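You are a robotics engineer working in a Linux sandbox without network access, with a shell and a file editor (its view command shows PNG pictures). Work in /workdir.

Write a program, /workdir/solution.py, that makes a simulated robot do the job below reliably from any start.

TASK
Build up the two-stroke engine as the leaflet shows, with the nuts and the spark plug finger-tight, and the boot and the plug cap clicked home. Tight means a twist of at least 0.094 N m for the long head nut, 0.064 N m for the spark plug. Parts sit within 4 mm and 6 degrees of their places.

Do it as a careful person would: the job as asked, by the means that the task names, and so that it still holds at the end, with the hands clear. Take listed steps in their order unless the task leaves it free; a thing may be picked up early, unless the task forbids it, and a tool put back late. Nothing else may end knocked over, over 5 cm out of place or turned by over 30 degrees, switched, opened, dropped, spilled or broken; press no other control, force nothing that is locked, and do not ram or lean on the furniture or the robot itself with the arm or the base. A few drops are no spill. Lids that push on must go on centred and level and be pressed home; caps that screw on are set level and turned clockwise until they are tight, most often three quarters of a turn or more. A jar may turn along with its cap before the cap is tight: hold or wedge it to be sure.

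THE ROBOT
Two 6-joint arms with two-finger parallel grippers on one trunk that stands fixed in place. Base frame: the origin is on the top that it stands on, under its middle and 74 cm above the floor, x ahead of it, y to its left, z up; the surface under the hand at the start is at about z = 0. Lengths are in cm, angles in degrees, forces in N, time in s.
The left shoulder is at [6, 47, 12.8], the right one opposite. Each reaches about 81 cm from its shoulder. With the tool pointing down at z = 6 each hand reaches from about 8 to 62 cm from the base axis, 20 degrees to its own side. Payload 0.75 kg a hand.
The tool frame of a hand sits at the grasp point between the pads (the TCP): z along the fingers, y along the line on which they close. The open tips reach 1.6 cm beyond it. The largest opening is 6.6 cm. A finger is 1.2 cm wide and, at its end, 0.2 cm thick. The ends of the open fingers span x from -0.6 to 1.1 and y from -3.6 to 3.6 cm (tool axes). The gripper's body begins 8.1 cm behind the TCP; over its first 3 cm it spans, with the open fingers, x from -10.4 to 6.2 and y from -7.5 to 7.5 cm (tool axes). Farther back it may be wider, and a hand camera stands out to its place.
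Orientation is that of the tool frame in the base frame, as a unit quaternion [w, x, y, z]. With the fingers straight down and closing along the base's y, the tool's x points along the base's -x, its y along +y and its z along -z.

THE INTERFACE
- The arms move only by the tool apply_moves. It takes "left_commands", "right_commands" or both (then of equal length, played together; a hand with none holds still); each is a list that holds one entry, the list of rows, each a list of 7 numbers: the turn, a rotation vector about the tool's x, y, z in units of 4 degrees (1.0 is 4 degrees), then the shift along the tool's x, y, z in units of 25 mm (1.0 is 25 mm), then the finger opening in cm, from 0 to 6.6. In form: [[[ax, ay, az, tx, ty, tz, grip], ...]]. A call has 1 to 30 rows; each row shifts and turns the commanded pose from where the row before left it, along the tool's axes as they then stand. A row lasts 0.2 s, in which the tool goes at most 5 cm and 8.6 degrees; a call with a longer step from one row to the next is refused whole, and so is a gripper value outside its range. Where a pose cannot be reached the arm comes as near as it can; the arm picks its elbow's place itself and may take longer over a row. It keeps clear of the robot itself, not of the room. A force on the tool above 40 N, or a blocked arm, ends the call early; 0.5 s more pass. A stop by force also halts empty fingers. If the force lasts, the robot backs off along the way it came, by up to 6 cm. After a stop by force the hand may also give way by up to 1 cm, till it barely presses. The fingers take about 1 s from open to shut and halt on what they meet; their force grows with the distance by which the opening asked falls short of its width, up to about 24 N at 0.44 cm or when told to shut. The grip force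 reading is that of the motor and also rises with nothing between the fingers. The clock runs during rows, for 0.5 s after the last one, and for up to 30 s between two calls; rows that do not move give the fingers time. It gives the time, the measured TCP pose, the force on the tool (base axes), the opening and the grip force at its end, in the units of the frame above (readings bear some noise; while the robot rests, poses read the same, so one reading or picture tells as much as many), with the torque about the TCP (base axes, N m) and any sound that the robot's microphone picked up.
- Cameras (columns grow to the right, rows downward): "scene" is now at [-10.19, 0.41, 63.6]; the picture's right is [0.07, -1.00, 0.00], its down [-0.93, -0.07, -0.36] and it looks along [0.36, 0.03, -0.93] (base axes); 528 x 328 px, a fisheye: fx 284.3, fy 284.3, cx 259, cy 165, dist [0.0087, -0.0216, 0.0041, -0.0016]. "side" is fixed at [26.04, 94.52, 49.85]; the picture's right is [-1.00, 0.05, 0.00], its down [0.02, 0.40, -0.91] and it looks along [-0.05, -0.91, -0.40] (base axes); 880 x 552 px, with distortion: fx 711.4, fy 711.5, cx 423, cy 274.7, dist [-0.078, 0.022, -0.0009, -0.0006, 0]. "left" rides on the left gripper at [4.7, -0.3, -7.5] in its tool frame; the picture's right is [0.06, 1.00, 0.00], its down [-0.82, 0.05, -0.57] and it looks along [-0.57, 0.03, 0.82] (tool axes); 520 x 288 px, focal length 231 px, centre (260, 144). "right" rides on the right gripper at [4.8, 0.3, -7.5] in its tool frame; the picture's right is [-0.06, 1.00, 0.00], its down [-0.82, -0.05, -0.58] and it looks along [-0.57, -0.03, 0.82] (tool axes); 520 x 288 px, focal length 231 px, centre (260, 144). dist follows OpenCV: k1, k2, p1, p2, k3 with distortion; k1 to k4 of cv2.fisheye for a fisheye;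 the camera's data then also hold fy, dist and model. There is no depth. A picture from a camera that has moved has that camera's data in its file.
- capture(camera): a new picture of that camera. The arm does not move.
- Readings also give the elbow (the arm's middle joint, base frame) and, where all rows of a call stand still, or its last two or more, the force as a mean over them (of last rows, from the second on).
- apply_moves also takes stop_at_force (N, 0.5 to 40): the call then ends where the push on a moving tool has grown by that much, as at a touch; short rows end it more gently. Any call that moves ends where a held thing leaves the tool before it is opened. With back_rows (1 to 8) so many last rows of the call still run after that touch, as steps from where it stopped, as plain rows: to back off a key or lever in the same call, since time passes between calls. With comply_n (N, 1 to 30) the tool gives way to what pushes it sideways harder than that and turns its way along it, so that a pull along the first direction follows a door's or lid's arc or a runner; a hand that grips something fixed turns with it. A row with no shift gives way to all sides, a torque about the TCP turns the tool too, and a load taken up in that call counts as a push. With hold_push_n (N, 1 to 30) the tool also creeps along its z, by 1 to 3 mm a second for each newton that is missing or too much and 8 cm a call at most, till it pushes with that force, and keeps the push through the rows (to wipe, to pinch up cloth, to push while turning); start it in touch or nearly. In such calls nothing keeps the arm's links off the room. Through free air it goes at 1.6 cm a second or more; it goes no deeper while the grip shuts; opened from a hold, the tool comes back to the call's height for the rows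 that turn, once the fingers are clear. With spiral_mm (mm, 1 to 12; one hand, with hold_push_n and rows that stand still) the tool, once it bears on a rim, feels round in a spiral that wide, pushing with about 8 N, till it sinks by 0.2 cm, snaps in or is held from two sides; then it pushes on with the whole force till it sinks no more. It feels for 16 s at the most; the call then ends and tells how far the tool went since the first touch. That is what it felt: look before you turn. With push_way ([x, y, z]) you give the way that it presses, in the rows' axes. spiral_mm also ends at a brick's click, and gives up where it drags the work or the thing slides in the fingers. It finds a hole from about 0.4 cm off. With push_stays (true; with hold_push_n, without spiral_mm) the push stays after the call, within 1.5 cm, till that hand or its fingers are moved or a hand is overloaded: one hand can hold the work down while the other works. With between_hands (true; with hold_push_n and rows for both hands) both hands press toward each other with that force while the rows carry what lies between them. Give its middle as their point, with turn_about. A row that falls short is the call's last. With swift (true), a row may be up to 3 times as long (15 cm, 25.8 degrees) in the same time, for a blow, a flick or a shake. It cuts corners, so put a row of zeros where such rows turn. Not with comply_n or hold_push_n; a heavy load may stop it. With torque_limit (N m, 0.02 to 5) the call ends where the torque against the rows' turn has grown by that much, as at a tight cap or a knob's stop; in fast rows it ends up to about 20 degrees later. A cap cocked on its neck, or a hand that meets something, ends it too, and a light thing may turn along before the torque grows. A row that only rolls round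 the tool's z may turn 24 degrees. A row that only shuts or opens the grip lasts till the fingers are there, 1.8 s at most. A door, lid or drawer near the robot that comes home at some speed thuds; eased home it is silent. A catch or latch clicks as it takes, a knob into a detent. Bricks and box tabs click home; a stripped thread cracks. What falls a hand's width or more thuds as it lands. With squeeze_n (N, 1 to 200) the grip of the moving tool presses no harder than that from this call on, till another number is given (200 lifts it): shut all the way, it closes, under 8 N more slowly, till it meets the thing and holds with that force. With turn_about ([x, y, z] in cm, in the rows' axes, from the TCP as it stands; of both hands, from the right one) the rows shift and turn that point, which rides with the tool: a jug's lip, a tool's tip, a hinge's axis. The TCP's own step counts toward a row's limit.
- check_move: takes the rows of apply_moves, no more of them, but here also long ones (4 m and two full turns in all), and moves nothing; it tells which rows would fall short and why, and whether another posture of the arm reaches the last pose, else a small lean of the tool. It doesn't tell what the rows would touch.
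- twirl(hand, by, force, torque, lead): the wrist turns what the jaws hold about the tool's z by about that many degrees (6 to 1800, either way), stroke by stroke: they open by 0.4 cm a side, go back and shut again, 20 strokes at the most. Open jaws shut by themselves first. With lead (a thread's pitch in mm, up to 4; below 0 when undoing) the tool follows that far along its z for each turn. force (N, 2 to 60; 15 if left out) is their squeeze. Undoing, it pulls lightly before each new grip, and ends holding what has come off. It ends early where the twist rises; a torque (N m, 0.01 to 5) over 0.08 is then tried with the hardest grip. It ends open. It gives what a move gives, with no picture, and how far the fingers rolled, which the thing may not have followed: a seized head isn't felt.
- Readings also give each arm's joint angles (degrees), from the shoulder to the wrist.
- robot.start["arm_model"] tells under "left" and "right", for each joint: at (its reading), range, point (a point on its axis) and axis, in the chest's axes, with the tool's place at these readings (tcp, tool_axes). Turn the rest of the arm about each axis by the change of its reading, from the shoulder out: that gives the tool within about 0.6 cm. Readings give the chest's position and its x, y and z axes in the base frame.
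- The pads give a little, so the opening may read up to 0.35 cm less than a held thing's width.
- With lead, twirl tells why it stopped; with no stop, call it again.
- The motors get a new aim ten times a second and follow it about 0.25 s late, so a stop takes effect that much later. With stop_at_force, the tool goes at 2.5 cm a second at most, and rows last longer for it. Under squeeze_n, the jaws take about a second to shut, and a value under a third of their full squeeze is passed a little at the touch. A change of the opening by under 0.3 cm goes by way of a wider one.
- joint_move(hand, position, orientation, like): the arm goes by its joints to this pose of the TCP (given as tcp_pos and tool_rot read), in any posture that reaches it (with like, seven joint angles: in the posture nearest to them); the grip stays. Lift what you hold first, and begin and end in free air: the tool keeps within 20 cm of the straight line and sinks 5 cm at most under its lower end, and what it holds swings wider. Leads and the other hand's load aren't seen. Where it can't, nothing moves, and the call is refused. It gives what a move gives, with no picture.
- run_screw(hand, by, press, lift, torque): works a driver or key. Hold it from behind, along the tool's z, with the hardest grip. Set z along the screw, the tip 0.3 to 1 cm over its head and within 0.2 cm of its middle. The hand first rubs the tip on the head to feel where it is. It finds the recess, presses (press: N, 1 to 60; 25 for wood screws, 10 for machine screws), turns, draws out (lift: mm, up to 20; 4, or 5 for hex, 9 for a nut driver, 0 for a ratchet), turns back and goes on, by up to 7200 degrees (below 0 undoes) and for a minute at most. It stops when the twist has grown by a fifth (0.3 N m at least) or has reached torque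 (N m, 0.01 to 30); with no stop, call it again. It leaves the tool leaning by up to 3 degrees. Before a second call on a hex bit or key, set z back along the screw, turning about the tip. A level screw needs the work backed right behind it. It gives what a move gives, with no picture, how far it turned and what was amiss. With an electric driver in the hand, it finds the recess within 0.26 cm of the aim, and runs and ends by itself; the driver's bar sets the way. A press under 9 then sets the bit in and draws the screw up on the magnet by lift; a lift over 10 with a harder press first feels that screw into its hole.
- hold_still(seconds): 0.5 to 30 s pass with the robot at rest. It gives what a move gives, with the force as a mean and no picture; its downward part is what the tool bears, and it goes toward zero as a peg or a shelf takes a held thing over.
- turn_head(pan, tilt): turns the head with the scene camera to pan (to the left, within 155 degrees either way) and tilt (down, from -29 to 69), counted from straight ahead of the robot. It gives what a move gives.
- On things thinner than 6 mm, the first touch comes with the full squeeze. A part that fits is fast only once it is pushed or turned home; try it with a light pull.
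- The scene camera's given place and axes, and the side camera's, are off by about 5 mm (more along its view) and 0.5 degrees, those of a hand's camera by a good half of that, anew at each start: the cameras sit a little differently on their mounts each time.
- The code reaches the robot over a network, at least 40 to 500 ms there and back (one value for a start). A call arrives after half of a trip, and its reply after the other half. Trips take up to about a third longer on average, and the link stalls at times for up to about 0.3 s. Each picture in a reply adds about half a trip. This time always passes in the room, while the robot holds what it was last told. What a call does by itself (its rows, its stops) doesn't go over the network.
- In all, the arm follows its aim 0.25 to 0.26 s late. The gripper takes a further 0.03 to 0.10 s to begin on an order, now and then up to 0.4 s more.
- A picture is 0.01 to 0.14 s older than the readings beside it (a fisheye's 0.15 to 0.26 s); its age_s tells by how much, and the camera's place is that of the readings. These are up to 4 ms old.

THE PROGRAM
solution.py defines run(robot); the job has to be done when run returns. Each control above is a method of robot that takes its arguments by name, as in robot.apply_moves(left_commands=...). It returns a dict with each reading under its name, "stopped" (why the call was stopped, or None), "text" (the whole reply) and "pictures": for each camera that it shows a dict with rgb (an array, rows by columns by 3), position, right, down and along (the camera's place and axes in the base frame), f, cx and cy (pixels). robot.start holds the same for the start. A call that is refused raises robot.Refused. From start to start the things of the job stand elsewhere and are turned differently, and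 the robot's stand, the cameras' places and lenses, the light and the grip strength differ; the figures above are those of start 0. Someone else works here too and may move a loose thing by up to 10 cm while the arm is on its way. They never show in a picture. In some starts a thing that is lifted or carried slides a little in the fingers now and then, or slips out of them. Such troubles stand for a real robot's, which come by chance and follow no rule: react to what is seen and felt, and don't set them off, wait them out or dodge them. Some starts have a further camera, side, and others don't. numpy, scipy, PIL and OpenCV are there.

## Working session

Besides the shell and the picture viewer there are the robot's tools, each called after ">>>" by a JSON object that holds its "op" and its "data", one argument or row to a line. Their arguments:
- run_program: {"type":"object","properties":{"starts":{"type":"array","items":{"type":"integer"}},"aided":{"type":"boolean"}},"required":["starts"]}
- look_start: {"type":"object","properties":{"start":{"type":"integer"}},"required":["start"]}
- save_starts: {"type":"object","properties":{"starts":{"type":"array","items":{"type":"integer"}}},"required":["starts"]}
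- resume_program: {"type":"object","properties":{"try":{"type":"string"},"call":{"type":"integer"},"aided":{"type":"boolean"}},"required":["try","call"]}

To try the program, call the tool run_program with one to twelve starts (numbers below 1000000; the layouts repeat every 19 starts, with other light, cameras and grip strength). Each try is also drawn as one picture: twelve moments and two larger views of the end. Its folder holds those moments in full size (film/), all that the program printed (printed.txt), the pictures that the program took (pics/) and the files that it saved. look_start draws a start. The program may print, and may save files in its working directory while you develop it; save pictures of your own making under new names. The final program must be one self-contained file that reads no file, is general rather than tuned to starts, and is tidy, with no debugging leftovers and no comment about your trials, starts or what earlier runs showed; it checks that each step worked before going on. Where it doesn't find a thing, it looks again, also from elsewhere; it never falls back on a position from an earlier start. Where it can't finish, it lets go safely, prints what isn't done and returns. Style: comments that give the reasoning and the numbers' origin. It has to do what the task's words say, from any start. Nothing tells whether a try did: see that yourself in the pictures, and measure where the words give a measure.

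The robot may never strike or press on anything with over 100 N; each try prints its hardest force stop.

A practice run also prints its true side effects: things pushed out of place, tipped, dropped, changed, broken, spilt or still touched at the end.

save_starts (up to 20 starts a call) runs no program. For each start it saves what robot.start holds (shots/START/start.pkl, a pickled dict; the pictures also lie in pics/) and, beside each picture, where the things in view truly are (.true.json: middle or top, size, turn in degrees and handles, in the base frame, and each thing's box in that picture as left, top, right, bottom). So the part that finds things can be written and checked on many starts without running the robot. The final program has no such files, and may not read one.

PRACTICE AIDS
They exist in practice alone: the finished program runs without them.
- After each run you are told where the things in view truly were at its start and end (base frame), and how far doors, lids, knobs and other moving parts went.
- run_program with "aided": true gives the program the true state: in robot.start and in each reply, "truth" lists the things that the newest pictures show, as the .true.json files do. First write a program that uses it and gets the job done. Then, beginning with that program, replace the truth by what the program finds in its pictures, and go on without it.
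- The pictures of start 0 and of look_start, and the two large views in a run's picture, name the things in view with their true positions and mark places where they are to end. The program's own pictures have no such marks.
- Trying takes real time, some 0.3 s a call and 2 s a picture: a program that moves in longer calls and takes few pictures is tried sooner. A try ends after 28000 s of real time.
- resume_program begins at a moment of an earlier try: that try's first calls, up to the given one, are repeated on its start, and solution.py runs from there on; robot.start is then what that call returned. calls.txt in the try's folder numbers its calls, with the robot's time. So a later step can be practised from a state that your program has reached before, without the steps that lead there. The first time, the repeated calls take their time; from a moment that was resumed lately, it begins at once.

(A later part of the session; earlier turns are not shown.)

View /workdir/dev/v.png

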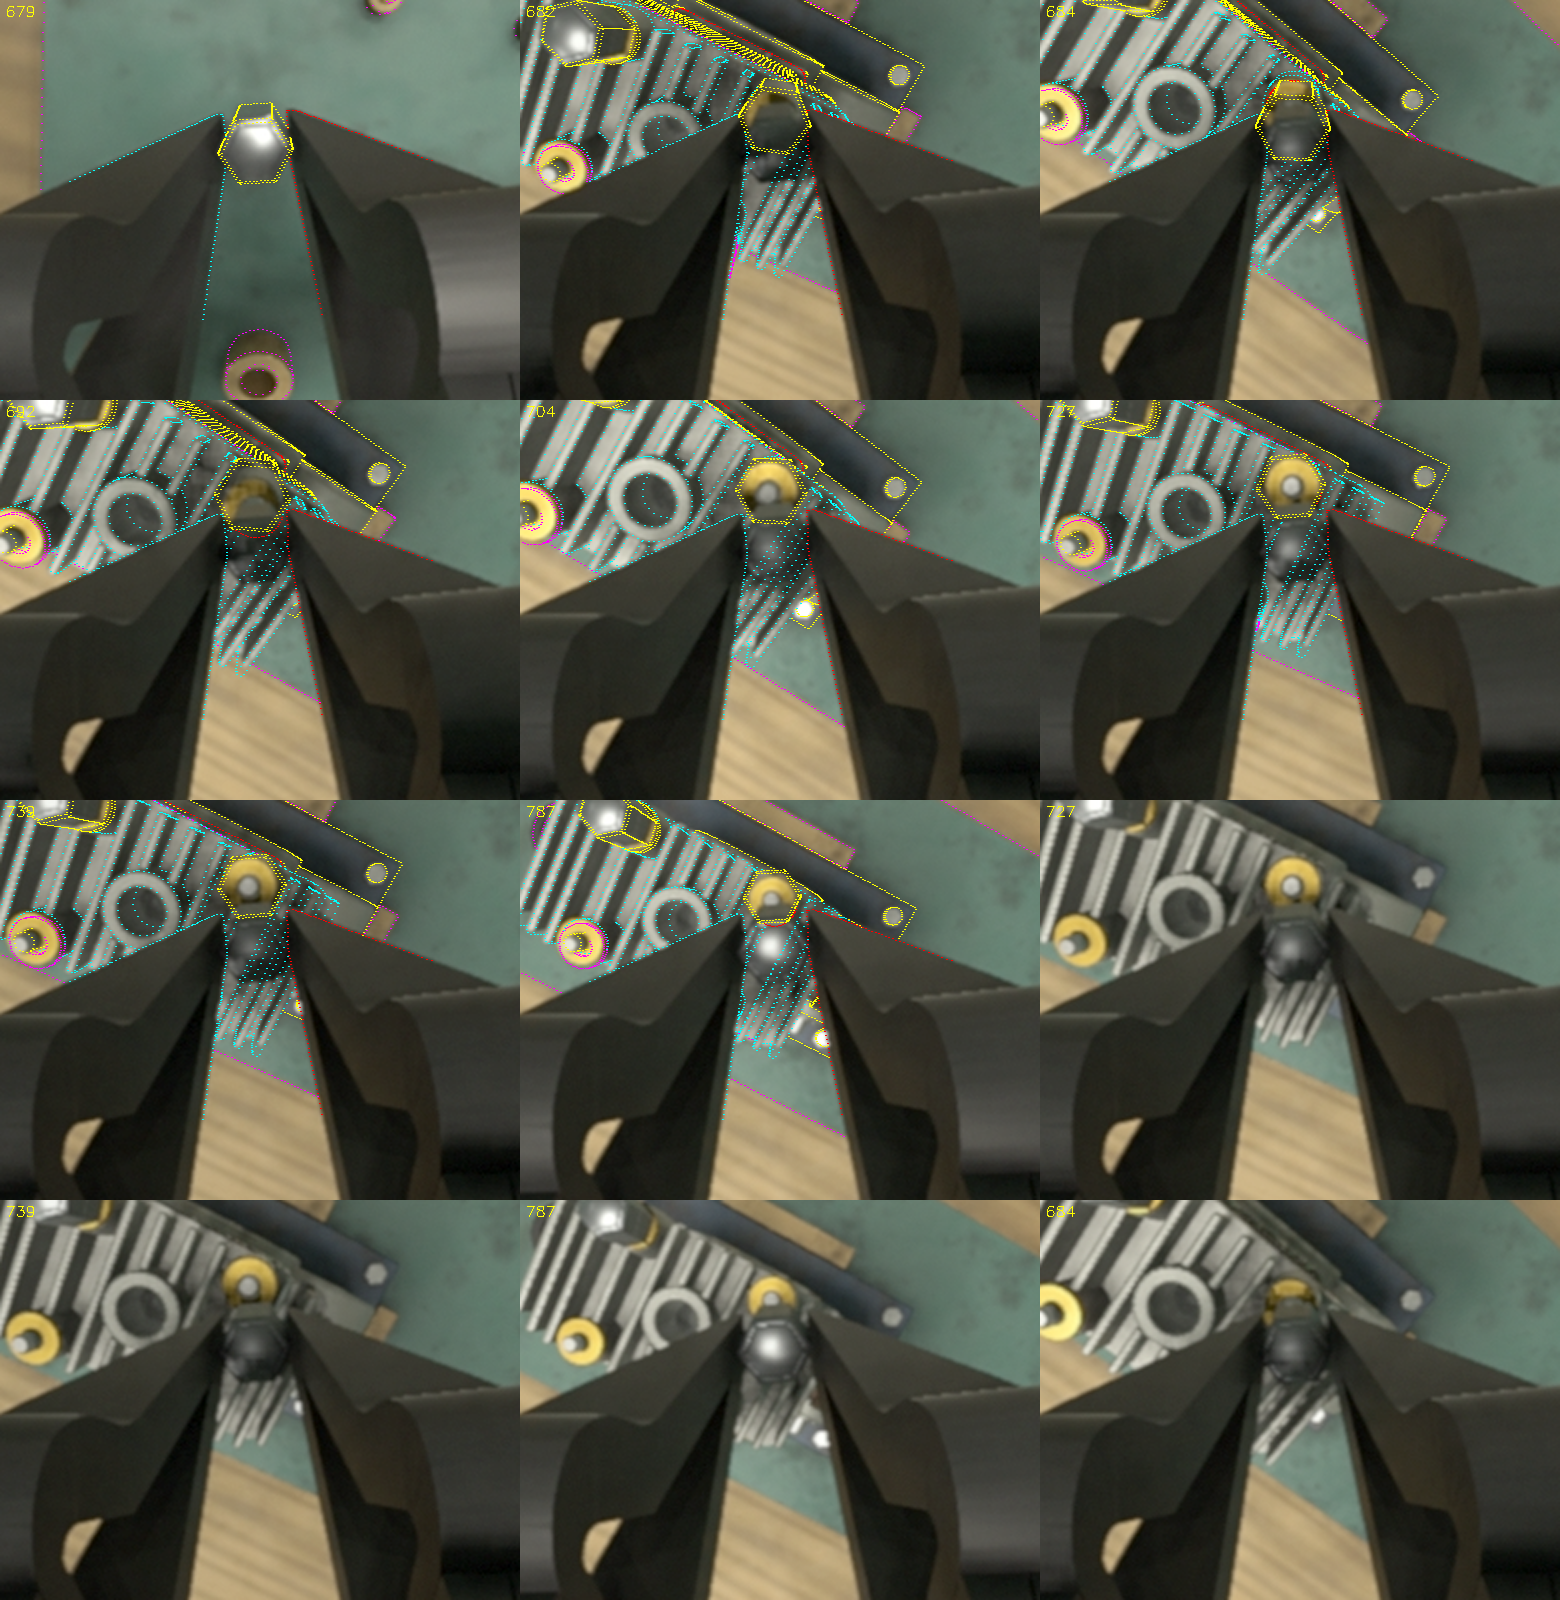

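```bash
cd /workdir; for r in runs/017_start*; do echo "== $r $(grep -m1 'width' $r/log.txt | awk '{print $5}')"; grep -h "screw \|turn False\|turn True False" $r/log.txt | awk '/screw/{printf "\n  %s%s:", $4,$(NF-2); next}{printf " %s%s/%s/w%s", ($5=="True"?"":"S"),$6,$7,$9}' | cut -c1-220; echo; done 2>&1 | head -120
```

```text
== runs/017_start77 33.0

  nut0: 106/2115/w1.24 S62/2178/w1.25 S2/2180/w1.25
  nut0: 164/2173/w1.25 S7/2180/w1.23 S6/2186/w1.24
  nut-30: 120/2113/w1.27 S69/2181/w1.25 S3/2184/w1.24
  nut0: 109/2118/w1.25 S70/2189/w1.24 S1/2190/w1.24
  spark0: 213/1358/w0.94 S82/1440/w0.95 30/1470/w0.95 218/1688/w0.94 S21/1709/w0.9 S3/1712/w0.94

== runs/017_start78 32.9

  nut0: 158/2168/w1.24 S12/2180/w1.21 S2/2181/w1.21
  nut0: 107/2117/w1.25 S64/2182/w1.22 S5/2187/w1.22
  nut0: 117/2127/w1.21 S56/2183/w1.23 S3/2186/w1.23
  nut0: 120/2129/w1.24 S42/2171/w1.23 S6/2177/w1.22
  spark0: 232/1377/w0.94 S113/1490/w0.93 S1/1491/w0.93

== runs/017_start79 20.7

  nut-15: 69/2078/w1.26 S99/2177/w1.24
  nut-15: S42/2049/w1.26 S1/2050/w1.26
  nut0: 154/2163/w1.25 S11/2174/w1.26 29/2204/w1.4 259/2463/w1.42 S37/2500/w1.25
  nut0:
  nut0: S122/122/w1.08
  nut0:
  nut-8: 120/2129/w1.43 S36/2165/w1.29 S5/2170/w1.33
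  nut0: 153/2163/w1.27 S12/2175/w1.24 S7/2182/w1.24
  nut-8: 180/2189/w1.29 S69/2258/w1.33 29/2287/w1.37 81/2368/w1.28 S124/2493/w1.2 S2/2494/w1.21
  spark0: 233/1379/w0.93 335/1714/w0.95 335/2048/w0.95
  spark0: S14/2063/w0.94 S3/2066/w0.94

== runs/017_start81 23.8

  nut0: 145/2155/w1.27 S40/2195/w1.26 S1/2196/w1.26
  nut0: 123/2132/w1.25 S58/2190/w1.25 S12/2203/w1.28
  nut0: 148/2158/w1.24 S29/2186/w1.23 S6/2192/w1.23
  nut0: 119/2128/w1.24 S56/2184/w1.26 S2/2186/w1.26
  spark0: 234/1379/w0.89 S78/1457/w0.96 29/1486/w0.96 227/1714/w0.96 335/2049/w0.94
  spark0: 331/2379/w0.95 335/2714/w0.93 335/3049/w0.93
  spark0: 335/3384/w0.95 334/3718/w0.9 335/4054/w0.95
  spark0: 331/4385/w0.92 335/4720/w0.94 S20/4740/w0.91 30/4770/w0.95 285/5055/w0.95
  spark0: 335/5390/w0.97 S52/5441/w0.94 29/5470/w0.92 254/5724/w0.93 S143/5866/w0.95
  spark0: 333/6199/w0.94 335/6534/w0.96 335/6869/w0.97
  spark-8: 332/7202/w0.93 335/7536/w0.95 335/7871/w0.94
  spark0: 335/8206/w0.96 S53/8259/w0.93 29/8289/w0.94 252/8540/w0.95 335/8876/w0.94

== runs/017_start82 20.0

  nut0: 129/2139/w1.27 S38/2177/w1.27 S3/2180/w1.27
  nut0: 121/2130/w1.24 S44/2175/w1.25 S4/2179/w1.26
  nut-8: 128/2137/w1.28 S57/2194/w1.33 S7/2202/w1.38
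  nut0: 106/2115/w1.25 300/2415/w1.37 S18/2433/w1.24 S1/2434/w1.24
  spark0: 233/1379/w0.96 335/1714/w0.94 335/2049/w0.94
  spark0: 333/2382/w0.95 335/2717/w0.94 335/3052/w0.97
  spark0: 331/3383/w0.96 335/3718/w0.93 335/4053/w0.94
  spark0: 331/4383/w0.95 S104/4487/w0.87 S15/4502/w0.79

== runs/017_start84 32.8

  nut0: 159/2168/w1.24 S10/2179/w1.22 S1/2180/w1.22
  nut0: 118/2128/w1.22 S51/2179/w1.2 S6/2185/w1.21
  nut-30: 120/2093/w1.24 S81/2174/w1.24 S2/2176/w1.24

== runs/017_start85 25.5

  nut-15: 40/2050/w1.27 120/2170/w1.26 S5/2175/w1.26 S1/2177/w1.26
  nut0: 148/2157/w1.25 S18/2175/w1.24 S12/2187/w1.25
  nut0: 139/2148/w1.21 S51/2200/w1.24 29/2229/w1.4
  nut0: S3/2232/w1.27 S1/2233/w1.27
  nut-8: 180/2141/w1.29 S47/2188/w1.23 S3/2191/w1.23
  spark0: 234/1380/w0.95 S78/1458/w0.98 S3/1461/w0.99

== runs/017_start86 27.2

  nut0: 102/2112/w1.22 S54/2167/w1.25 S10/2177/w1.25
  nut0: 131/2141/w1.23 S40/2181/w1.2 S2/2183/w1.21
  nut-30: 120/2097/w1.26 S97/2194/w1.24 S3/2197/w1.19
  nut0: 124/2134/w1.24 S43/2177/w1.24 S6/2183/w1.24
  spark0: 234/1380/w0.98 335/1715/w0.94 S25/1740/w0.92 S24/1765/w0.97

== runs/017_start87 32.6

  nut0: 158/2168/w1.22 S10/2178/w1.23 S1/2180/w1.23
  nut0: 150/2159/w1.24 S5/2164/w1.25 S6/2170/w1.25
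  nut-8: 120/2094/w1.24 S83/2176/w1.22 S9/2185/w1.22
  nut0: 159/2169/w1.23 S10/2178/w1.24 S1/2180/w1.24
  spark0:
  spark0:
  spark0:
  spark0:
  spark0:
  spark0:
  spark0:
  spark0:

== runs/017_start89 32.9

  nut0: 153/2163/w1.23 S17/2180/w1.22 S2/2182/w1.22
  nut0: 119/2129/w1.22 S48/2177/w1.24 S3/2180/w1.24
  nut-8: 59/2069/w1.27 S119/2188/w1.25 S3/2191/w1.2
  nut0: 129/2139/w1.22 S49/2188/w1.24 S1/2189/w1.24
  spark0: 213/1359/w0.93 330/1689/w0.94 S4/1693/w0.92 S22/1714/w0.92

== runs/017_start91 20.6

  nut0: 120/2130/w1.21 S102/2232/w1.28 S3/2235/w1.28
  nut0: 120/2129/w1.25 S44/2173/w1.25 S6/2178/w1.25
  nut-8: 120/2094/w1.28 S82/2175/w1.22 S6/2181/w1.23
  nut0: 127/2137/w1.24 S48/2184/w1.26 S1/2185/w1.27
  spark0: 213/1358/w0.95 330/1688/w0.97 S89/1777/w0.96 S2/1779/w0.97

== runs/017_start92 24.1

  nut0: 155/2165/w1.24 S11/2176/w1.26 S2/2177/w1.26
  nut0: 153/2163/w1.29 S20/2183/w1.27 S1/2184/w1.27
  nut0: 128/2138/w1.26 S46/2184/w1.26 S7/2191/w1.27
  nut0: 126/2136/w1.23 S47/2183/w1.25 S3/2186/w1.24
  spark0: 212/1358/w0.92 330/1688/w0.92 330/2017/w0.95
  spark0: 328/2345/w0.95 330/2675/w0.93 S91/2766/w0.93
  spark0: 326/3091/w0.91 S30/3122/w0.92 S28/3150/w0.92
```

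```bash
cd /workdir; wc -l dev/mock.py; grep -n "thread\|pitch\|torque\|turned\|def " dev/mock.py | cut -c1-210
```

```text
197 dev/mock.py
7:    def __init__(s,name,shape,T): s.name,s.shape,s.T,s.hand,s.seat,s.turned,s.click=name,shape,T,None,None,0,False
8:def true_poses(n):
28:    def __init__(s,n,seed=0,render=True):
38:    def tool(s,side,q=None): a=s.A[side]; return forward(a['sh'],(a['q'] if q is None else q)+a['err'])[0]
39:    def reply(s,stopped=None,text=''):
43:            r.update({side+'_tcp_pos':T[:3,3].round(2).tolist(),side+'_tool_rot':np.round([w,x,y,z],3).tolist(),side+'_wrist_force':(a['F']+s.rng.normal(size=3)*3).tolist(),side+'_ft_torque':(a['tq']+s.rng.n
46:    def note(s,t):
48:    def seats(s,o):
57:    def floor(s,o,T):
59:    def contact(s,o,T,push):
64:                if d[2]>=entry and not o.turned>25 and not o.click: o.seat=None; return T
67:                if o.name in THREAD: low=max(0,THREAD[o.name][0]-o.turned/360*THREAD[o.name][1])
71:                z=low if o.click or o.turned>25 else max(d[2],low)
74:    def pinched(s,side):
83:    def drop(s,o):
91:    def jaws(s,side,g):
102:    def servo(s,side):
116:                dz=-rotvec(T2[:3,:3]@o.T[:3,:3].T)[2]; full=THREAD[o.name][0]/THREAD[o.name][1]*360; over=max(0,o.turned+dz-full); o.turned=min(o.turned+dz,full)
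127:    def touch(s,side):
136:    def apply_moves(s,left_commands=None,right_commands=None,swift=False,torque_limit=None,stop_at_force=None,squeeze_n=None,**o):
150:                if torque_limit and s.tight: stopped='torque'; a['aim']=forward(a['sh'],a['q'])[0]
168:    def joint_move(s,hand,position,orientation,like=None):
170:    def hold_still(s,seconds): s.clock+=seconds; return s.reply()
171:    def turn_head(s,pan,tilt): s.head=[pan,tilt]; s.clock+=1.5; r=s.reply(); return r
172:    def capture(s,camera): s.clock+=.4; s.pics+=1; s.calls+=1; return dict(pictures={camera:s.picture(camera)},text='')
173:    def picture(s,cam):
194:    def verdict(s):
195:        bad=[o.name for o in s.parts if o.seat is None or o.name in THREAD and o.turned<THREAD[o.name][0]/THREAD[o.name][1]*360-1 or o.name in('boot','plug cap') and not o.click]
```

```bash
cd /workdir; sed -n 1,6p dev/mock.py | cut -c1-260; sed -n 57,167p dev/mock.py | cut -c1-260; cat dev/ed.py; cat dev/tp.py | cut -c1-220
```

```text
# offline stand-in for the robot: sticky joints, rule-based contacts, ray-cast pictures
TRUE={'green base gasket':'green gasket','copper head gasket':'copper gasket','finned cylinder barrel':'barrel','cylinder head':'head','thick head washer':'washer','reed valve block':'reed block','long head nut':'nut','spark plug':'spark plug','red plug cap':'
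LEAF=list(zip([20.16,20.75,20.25,19.45,20.32,18.5,19.6,20.15,19.71,20.87,20.88,19.99,19.39,20.32,20.62,20.6,20.2,19.55,21.18],[-3.62,-1.67,-6.31,-4.3,0.01,7.27,-0.85,-2.06,-4.44,-2.21,-0.5,-8.46,2.89,-0.02,-2.01,3.53,-0.02,-1.57,-2.39]))
COL={'grey':(135,135,132),'blue':(60,75,110),'mat':(62,100,88),'wood':(175,135,80),'green':(50,110,70),'copper':(170,95,55),'brass':(175,140,50),'red':(170,35,30),'black':(35,35,35),'white':(215,212,205),'steel':(150,150,150)}
class MockRefused(Exception): pass
class Obj:
    def floor(s,o,T):
        p=place(T,o.shape.skin(.5)); b=place(inv(s.E),p); on=((b[:,:2]>MAT_LOW[:2])&(b[:,:2]<MAT_HIGH[:2])).all(1); return (p[:,2]-.9*on).min()
    def contact(s,o,T,push):
        """the pose that the held part is stopped at"""
        for seat,entry,play in s.seats(o):
            d=T[:3,3]-seat[:3,3]; lat=np.linalg.norm(d[:2])
            if o.seat is not None and np.linalg.norm(o.seat[:3,3]-seat[:3,3])<.5 or lat<1 and -1<d[2]<entry and T[2,2]>.9:
                if d[2]>=entry and not o.turned>25 and not o.click: o.seat=None; return T
                if o.seat is None and lat>play: return pose((entry-d[2])*Z)@T
                o.seat=seat; low=0
                if o.name in THREAD: low=max(0,THREAD[o.name][0]-o.turned/360*THREAD[o.name][1])
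                if o.name in('boot','plug cap') and not o.click:
                    low=.25
                    if d[2]<-.05: o.click=True; low=0; s.sound='snap'
                z=low if o.click or o.turned>25 else max(d[2],low)
                return pose(seat[:3,3]+z*Z+np.r_[d[:2]*min(1,.05/max(lat,1e-6)),0],T[:3,:3])
        return pose(max(0,-s.floor(o,T))*Z)@T
    def pinched(s,side):
        F=inv(s.tool(side)); best=None
        for o in s.parts:
            if np.linalg.norm(place(F@o.T,o.shape.middle)-PINCH)<o.shape.radius+1:
                p=place(F@o.T,o.shape.skin(.12)); p=p[(p[:,2]<1.6)&(p[:,2]>-.5)&(p[:,0]>-.11-.36*(1.6-p[:,2]))&(p[:,0]<.87+.197*(1.6-p[:,2]))&(abs(p[:,1])<s.A[side]['w']/2+.15)]
                if len(p)>3:
                    e=.1*(1.6-p[:,2]); hi,lo=(p[:,1]-e).max(),(p[:,1]+e).min()
                    if hi-lo>.15 and(best is None or hi-lo>best[1]): best=(o,hi-lo,(hi+lo)/2)
        return best
    def drop(s,o):
        if o.seat is not None:
            if o.name not in THREAD and(o.click or o.name not in('boot','plug cap')): o.T=pose(o.seat[:3,3],swing(o.T[:3,2],Z)@o.T[:3,:3])
            else: o.T=pose(np.r_[o.seat[:2,3],o.T[2,3]],swing(o.T[:3,2],Z)@o.T[:3,:3])
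            return
        h=s.floor(o,o.T); N=ConvexHull(o.shape.points).equations[:,:3]@o.T[:3,:3].T; n=N[np.argmin(N[:,2])]; c=place(o.T,o.shape.middle)
        o.T=pose(c,swing(n,-Z))@pose(-c)@o.T; o.T=pose(-s.floor(o,o.T)*Z)@o.T
        s.note(f'{o.name} let go {h:.2f} over the floor, rocks {angle(n,-Z):.0f} deg')
    def jaws(s,side,g):
        a=s.A[side]; o=a['held']
        if o is not None and g>a['w']: a['held']=o.hand=None; a['gf']=0; s.drop(o) if not any(b['held'] is o for b in s.A.values()) else None
        elif o is not None: return
        p=s.pinched(side) if g<a['w'] else None
        if p and p[1]>g:
            o=p[0]; F=s.tool(side)
            if o.seat is None: o.T=pose(-F[:3,1]*p[2])@o.T
            if abs(p[2])>.35: s.note(f'{o.name} shoved {p[2]:.2f} by the jaws')
            a.update(held=o,rel=inv(F)@o.T,w=p[1]-.04,gf=26); o.hand=side
        else: a['w']=g; a['gf']=0
    def servo(s,side):
        a=s.A[side]; qa=inverse(a['sh'],a['aim']); q=a['q']
        if np.abs(forward(a['sh'],qa)[0]-a['aim']).max()>.05 or (qa<(-175,-104,2,-175,-105,-175)).any() or (qa>(175,70,178,175,126,175)).any(): return False
        if np.abs(qa-q).max()>45: s.note('JOINT JUMP %s'%(qa-q).round())
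        fake=Par(); fake.shoulder=a['sh']; fake.drag_terms=lambda q,w:Arm.drag_terms(fake,q,w); fake.jacobian=lambda q,p:Arm.jacobian(fake,q,p); fake.drag=np.r_[a['g'],np.zeros(12)]; fake.load=None
        o=a['held']; e=qa-Arm.lead(fake,q,push=np.r_[0,0,WEIGHTS.get(o.name,.1) if o else 0,0,0,0])-q
        q=q+(np.abs(e)>a['fr']*1.05)*(e-np.sign(e)*a['fr']+s.rng.normal(size=6)*.05); a['F']=np.zeros(3); a['tq']=np.zeros(3)
        if o is not None:
            T=s.tool(side,q)@a['rel']; seat0,click0=o.seat,o.click; T2=s.contact(o,T,0); dz=(T2-T)[2,3]
            if abs(dz)>.02 and o.click==click0:
                J=Arm.jacobian(fake,q,a['rel'][:3,3]); dq=J[2]/STIFFNESS; q=q+dq*dz/(J[2]@dq); o.seat=seat0
                T=s.tool(side,q)@a['rel']; T2=s.contact(o,pose(-dz*Z)@T,0); a['F']=10*dz*Z
                if abs(dz)>2.2: s.note(f'{o.name} PRESSED {dz:.1f}')
            if o.name in THREAD and o.seat is not None and T2[2,3]-o.seat[2,3]<THREAD[o.name][0]+.08:
                dz=-rotvec(T2[:3,:3]@o.T[:3,:3].T)[2]; full=THREAD[o.name][0]/THREAD[o.name][1]*360; over=max(0,o.turned+dz-full); o.turned=min(o.turned+dz,full)
                if over:
                    T2=pose(T2[:3,3],turn(min(over,1.2)*Z)@T2[:3,:3]); a['tq']=-Z*-min(over,1.2)*.3; s.tight=True
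                    a['rel']=a['rel']@pose(R=turn(max(0,over-1.2)*Z)); T=s.tool(side,q)@a['rel']; T2=pose(T2[:3,3],o.T[:3,:3])
            d=offset(T2,T)
            if np.abs(d).max()>1e-3:
                a['F']=d[:3]*10
                if np.linalg.norm(d[:3])>1.6: s.note(f'{o.name} PRESSED {d[:3].round(1)}')
                q=inverse(a['sh'],T2@inv(a['rel']))-a['err']
            o.T=T2
        a['q']=q; return True
    def touch(s,side):
        a=s.A[side]; T=s.tool(side); f=FINGER_POINTS+(0,a['w']/2,0,0); L=np.vstack([BODY_POINTS,f,f*(1,-1,1,1)])[:,:3]; P=place(T,L); o=a['held']; groups=[('hand',P)]
        if o is not None and o.seat is None and not any(np.linalg.norm((o.T-x[0])[:2,3])<1 for x in s.seats(o)): groups.append((o.name,place(o.T,o.shape.skin(.6))))
        for who,P in groups:
            if P[:,2].min()<-.1: s.note(f'TOUCH {side} {who} table')
            for b in s.fixed+s.parts:
                if b is o: continue
                Q=place(inv(b.T),P); Q=Q[((Q>b.shape.low)&(Q<b.shape.high)).all(1)]
                if len(Q) and any(((Q@x.planes[:,:3].T+x.planes[:,3]).max(1)<-.12).any() for x in b.shape.solids): s.note(f'TOUCH {side} {who} {b.name}')
    def apply_moves(s,left_commands=None,right_commands=None,swift=False,torque_limit=None,stop_at_force=None,squeeze_n=None,**o):
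        assert not o,o
        cm={k:v[0] for k,v in(('left',left_commands),('right',right_commands)) if v}; s.sound=None; s.tight=False; k=3 if swift else 1; stopped=None; text=''
        for rows in cm.values():
            json.dumps(rows,allow_nan=False)
            if not 1<=len(rows)<=30: raise MockRefused('rows')
            for r in rows:
                if np.linalg.norm(r[3:6])*2.5>5*k or np.linalg.norm(r[:3])*4>(24 if not swift and not np.any(np.delete(r[:6],2)) else 8.6*k) or not 0<=r[6]<=6.6: raise MockRefused(f'row too long {r}')
        for i in range(len(rows)):
            for side,rows in cm.items():
                a=s.A[side]; r=np.array(rows[i]); old=a['aim']; a['aim']=old@pose(r[3:6]*2.5,turn(r[:3]*4)); w=a['w']; s.jaws(side,r[6])
                s.clock+=.2+(abs(a['w']-w)/6.6 if not r[:6].any() else 0)
                if not s.servo(side): a['aim']=forward(a['sh'],a['q'])[0]; text='short by'; s.note('OUT OF REACH')
                s.touch(side)
                if torque_limit and s.tight: stopped='torque'; a['aim']=forward(a['sh'],a['q'])[0]
            if text or stopped: break
        s.clock+=.8
        for side in cm:
            a=s.A[side]; o=a['held']
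            if o is not None and o.seat is None and s.floor(o,o.T)>2:
                if s.rng.random()<s.slide:
                    d=np.r_[s.rng.normal()*.1,0,abs(s.rng.normal())*.25]; R=turn(s.rng.normal()*2*Y); a['rel']=pose(PINCH+d,R)@pose(-PINCH)@a['rel']; o.T=s.tool(side)@a['rel']; s.note(f'{o.name} SLID {d.round(2)}')
                if s.rng.random()<s.slip:
                    a['held']=o.hand=None; a['w']=0; s.note(f'{o.name} SLIPPED at {o.T[:3,3].round(1)}')
                    for seat,entry,play in s.seats(o):
                        if np.linalg.norm((o.T-seat)[:2,3])<.15: o.seat=seat; o.T=pose(seat[:3,3]+Z*THREAD.get(o.name,(0,))[0],o.T[:3,:3])
                    if o.seat is None:
                        p=o.T[:3,3]+s.rng.normal(size=3)*2
                        while abs(p[0]-s.E[0,3])<9+o.shape.radius and abs(p[1]-s.E[1,3])<13+o.shape.radius: p=p+s.rng.normal(size=3)*2
                        o.T=pose(p,turn(s.rng.normal(size=3)*(50 if o.shape.radius<4.5 else 5))@o.T[:3,:3])
                        for _ in range(4): s.drop(o)
        return s.reply(stopped,text+(f'\nheard: {s.sound}' if s.sound else ''))
def sub(f,a,b,n=1):
    p='/workdir/src/'+f; s=open(p).read(); assert s.count(a)>=1,(f,a); assert n!=1 or s.count(a)==1,(f,a,s.count(a)); open(p,'w').write(s.replace(a,b))
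def between(f,a,b,new):
    p='/workdir/src/'+f; s=open(p).read(); i=s.index(a); j=s.index(b,i) if b else len(s); open(p,'w').write(s[:i]+new+s[j:])
# tp.py layouts [seed]: the planner alone, on true poses
import os,json,sys,traceback
os.environ['OMP_NUM_THREADS']=os.environ['OPENBLAS_NUM_THREADS']='1'
exec(compile(open('/workdir/solution.py').read(),'/workdir/solution.py','exec')); exec(compile(open('/workdir/dev/mock.py').read(),'mock','exec')); cv2.setNumThreads(1)
class Par: pass
def true_scene(M):
    sc=Scene(M); sc.margin=1.5
    sc.bench=sc.add('bench',BENCH,M.E,spread(.01,.01)); sc.crankcase=sc.add('crankcase',CRANKCASE,M.E,spread(.01,.01)); sc.add('leaflet',LEAFLET,M.fixed[2].T,spread(.01,.01))
    for o in M.parts: sc.add(o.name,o.shape,o.T,spread(.01,.01))
    for arm in sc.arms: arm.errors.value=M.A[arm.side]['err']; arm.q=arm.joints(arm.parking)
    return sc
if __name__=='__main__':
  for n in map(int,sys.argv[1].split(',')):
    M=Mock(n,int(sys.argv[2]) if len(sys.argv)>2 else 0,render=False); sc=true_scene(M); out=[]; t0=time.time(); L=[]
    say=lambda *a:L.append(a)
    for name,stud in STEPS:
        kind=KINDS[name]; base=next(t for t in sc.things if t.name==kind.on); seat=pose(place(base.T,np.add(kind.seat,(*stud,0))),M.E[:3,:3]); part=loose_parts(sc,name)[0]
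        for k in range(4):
            try: m=plan_move(sc,part,seat)
            except Exception as e: out.append(f'{name} at {part.middle} FAIL {e!r}'); break
            a=L[-1]
            if a[3][0]>8 or not m.final: out.append(f'{name} at {part.middle} tilt {angle(part.T[:3,2],Z):.0f} '+' '.join(map(str,[a[2],list(map(float,a[3])),*a[4:7],a[-1]])))
            part.value=m.goal
            if m.final: break
        part.value=seat; part.built_in=True
        if kind.pitch:
            try: s=plan_strokes(sc,part); out+=[f'{name} {stud} strokes {s[0].side} {s[1]} {s[2]-s[3]}']*bool(s[2]-s[3]<300 or abs(s[1])>30)
            except Exception as e: out.append(f'{name} strokes FAIL {e!r}')
    print('layout',n,f'{time.time()-t0:.0f}s',*out,sep='\n   ',flush=True)
import resource; print('MB',resource.getrusage(0).ru_maxrss//1000)
```

```bash
cd /workdir; cat src/g_finding.py; sed -n 1,60p src/a_geometry.py
```

```text
# ======================================================================================
# Finding the engine, calibrating the arms on it, and looking over the table.
# ======================================================================================

def slid_to_fit(view, shape, T, span, step):
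    """The pose that the view bears out best when T slides by up to span (x, y) and turns a little."""
    outline = Outline(view, shape, inv(view.T) @ T, limit=150)
    shifts = itertools.product(*(np.arange(-s, s + step / 2, step) for s in span), np.arange(-12, 13, 2))
    poses = many_nudged(T, np.array([(x, y, 0, 0, 0, yaw) for x, y, yaw in shifts]))
    scores = [outline.score(inv(view.T) @ some, 2) for some in np.array_split(poses, 20)]
    return poses[np.argmax(np.concatenate(scores))]


def find_engine(scene):
    """Find the mat with the crankcase on it, and the leaflet, in a picture from the head."""
    for pan, tilt in ((0, 58), (15, 50), (-15, 66)):
        scene.robot.turn_head(pan=pan, tilt=tilt)
        view, scene.things = scene.overview(), []
        T = slid_to_fit(view, BENCH, pose((28, 0, 0)), (18, 15), 1.0)
        scene.bench = scene.add("bench", BENCH, T, spread(1, 0.01, 0.01, 1.5))
        scene.measure(view, BENCH, lambda: inv(scene.head.value) @ scene.bench.T, [scene.bench, scene.head], [])
        view.T = scene.head.value
        scene.crankcase = scene.add("crankcase", CRANKCASE, scene.bench.T, spread(0.5, 0.05, 0.02, 0.5))
        T = slid_to_fit(view, LEAFLET, scene.bench.T @ pose((22, 0, 0)), (8, 16), 1.0)
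        leaflet = scene.add("leaflet", LEAFLET, T, spread(1, 0.1, 0.05, 2))
        scene.study(view, None, {leaflet: None})
        if min(view.scores[t] for t in scene.things) > 0.3:
            return view
    raise Trouble("the engine is not to be seen")


def viewpoint(target, heading, tilt, distance):
    """The tool's pose for a look at target. The line of sight is 26 degrees off the fingers,
    which puts the target just between their tips."""
    R = turn(heading * Z) @ turn(-tilt * Y) @ DOWN
    return pose(target - R @ (turn(-26 * Y) @ Z * distance + (4.75, 0, -7.5)), R)


def calibrate(scene, arm):
    """Look at the crankcase from postures that differ in every joint, which tells their errors apart."""
    target, views = place(scene.bench.T, 8 * Z), []
    heading = bearing(target - arm.shoulder)
    for aside, tilt, distance in ((0, 10, 34), (35, 10, 30), (-35, 10, 30), (10, 35, 26), (-140, -25, 28),
                                  (0, 25, 34), (70, 0, 32), (-70, 0, 32)):
        T = viewpoint(target, heading + np.sign(heading) * aside, tilt, distance)
        q = arm.joints(T)
        if len(views) < 5 and leeway(q) > 0 and Room(scene, arm, alone=True).clearance(q[None], WIDE)[0] > 2:
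            view = scene.try_look(arm, T, fingers=True)
            views += [view] if view and view.scores[scene.crankcase] > 0.25 else []
    if len(views) < 3:
        raise Trouble(f"the {arm.side} hand's camera does not make out the crankcase")
    return views


def table_points(scene, spacing):
    """Points just over the mat and the table, as far as the hands reach, that nothing known covers."""
    p = np.stack(np.meshgrid(np.arange(-4, 62, spacing), np.arange(-56, 56, spacing), [0.0], indexing="ij"), -1).reshape(-1, 3)
    p[:, 2] = scene.floor(p) + 0.5
    free = (length(p[:, :2]) > 5.5) & (p[:, 0] < scene.bench.T[0, 3] + TABLE[0] - 2)
    for arm in scene.arms:
        free &= length((p - arm.shoulder)[:, :2]) > 9
    for thing in scene.things:
        if thing.shape in (CRANKCASE, LEAFLET):
            local = place(inv(thing.T), p)[:, :2]
            free &= ~((local > thing.shape.low[:2] + 0.5) & (local < thing.shape.high[:2] - 0.5)).all(1)
    return p, free


def sight_lines(scene, lens, camera, fingers, points, within, steep=0.55):
    """The directions to those of the points that a camera has in plain view; zero for the others."""
    Q = place(inv(camera), points)
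    clear = (Q[:, 2] > 1) & lens.inside(lens.project(Q), 12) & (length(Q) < within)
    tall = [(t.shape, inv(camera) @ t.T) for t in scene.things
            if t.built_in or t.name in ("crankcase", "leaflet", "barrel") and not t.hand]
    for shape, T in fingers + tall + [(MAST, inv(camera))]:
        back = inv(T)
        clear[clear] = shape.entry(back[:3, 3], Q[clear] @ back[:3, :3].T)[0] > 0.99
    lines = unit(points - camera[:3, 3])
    return lines * (clear & (lines[:, 2] < -steep))[:, None]


def tour(scene, points, views=(), sides=3, distance=33, most=8, wanted=None):
    """Take a hand's camera to the viewpoints that add most to the views, one after the other, till
    the points have been seen from that many sides. Yields the view from each."""
    rng, within = scene.rng, 1.5 * distance
    seen = [sight_lines(scene, v, scene.bench.T @ v.on_bench, v.fingers, points, within) for v in views]

    def new_side(lines, earlier):
        return lines.any(1) & np.all([(lines * other).sum(1) < 0.94 for other in earlier] or True, axis=0)
    count = np.sum([new_side(lines, seen[:i]) for i, lines in enumerate(seen)] or [np.zeros(len(points))], axis=0)
    options = []
    for arm in scene.arms if (count < sides).any() else ():
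        jaws = [(FINGERS[side], inv(arm.mount.value) @ pose((0, side * WIDE / 2, 0))) for side in FINGERS]
        tools = np.array([viewpoint(p, rng.uniform(0, 360), rng.uniform(-45, 20), distance)
                          for p in points[rng.integers(len(points), size=300)]])
        q, room = arm.joints(tools), Room(scene, arm, alone=True)
        options += [(arm, q[i], tools[i], sight_lines(scene, arm.lens, tools[i] @ arm.mount.value, jaws, points, within))
                    for i in np.nonzero(leeway(q) > 3)[0][:70] if room.clearance(q[i][None], WIDE, enough=3)[0] >= 2.5]
    for _ in range(min(most, len(options))):
        gains = np.array([new_side(lines, seen) @ (0.6 ** count * (count < sides)) for *_, lines in options])
        unparked = {arm: travel(arm.q, arm.joints(arm.parking)) for arm in scene.arms}
        best = np.argmax(gains / [80 + travel(arm.q, q) + unparked[scene.other(arm)] for arm, q, *_ in options])
        if gains[best] < 0.2 * len(points) / max(most, 8):
            return
        arm, _, T, lines = options.pop(best)
        view = scene.try_look(arm, T, wanted)
        if view:
            yield view
            count = count + new_side(lines, seen)
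            seen.append(lines)


def survey(scene, points, views, sides=3, distance=33, most=8):
    """The views, and as many more as it takes to see the points well."""
    return views + list(tour(scene, points, views, sides, distance, most))
import contextlib
import functools
import itertools
import re
from collections import Counter
from dataclasses import dataclass

import cv2
import numpy as np
from scipy.spatial import ConvexHull, cKDTree
from scipy.spatial.transform import Rotation


class Trouble(Exception):
    """A step did not work."""


# ======================================================================================
# Poses. A pose is a 4 x 4 matrix; lengths are in cm and angles in degrees throughout.
# ======================================================================================

X, Y, Z = np.eye(3)


def length(v):
    return np.sqrt(np.einsum("...i,...i", v, v))


def unit(v):
    return v / np.maximum(length(v), 1e-12)[..., None]


def turn(rotvec):
    """The rotation matrix of a rotation vector in degrees."""
    return cv2.Rodrigues(np.radians(np.asarray(rotvec, float)))[0]


def rotvec(R):
    return np.degrees(Rotation.from_matrix(R[:3, :3]).as_rotvec())


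def pose(p=(0, 0, 0), R=None):
    T = np.eye(4)
    T[:3, 3] = p
    if R is not None:
        T[:3, :3] = R
    return T


def inv(T):
    return pose(-T[:3, :3].T @ T[:3, 3], T[:3, :3].T)


def place(T, points):
    return np.asarray(points, float) @ T[:3, :3].T + T[:3, 3]


def nudged(T, d):
    """T shifted by d[:3] and turned about its own origin by d[3:], both in the outer axes."""
    return pose(T[:3, 3] + d[:3], turn(d[3:]) @ T[:3, :3])
```

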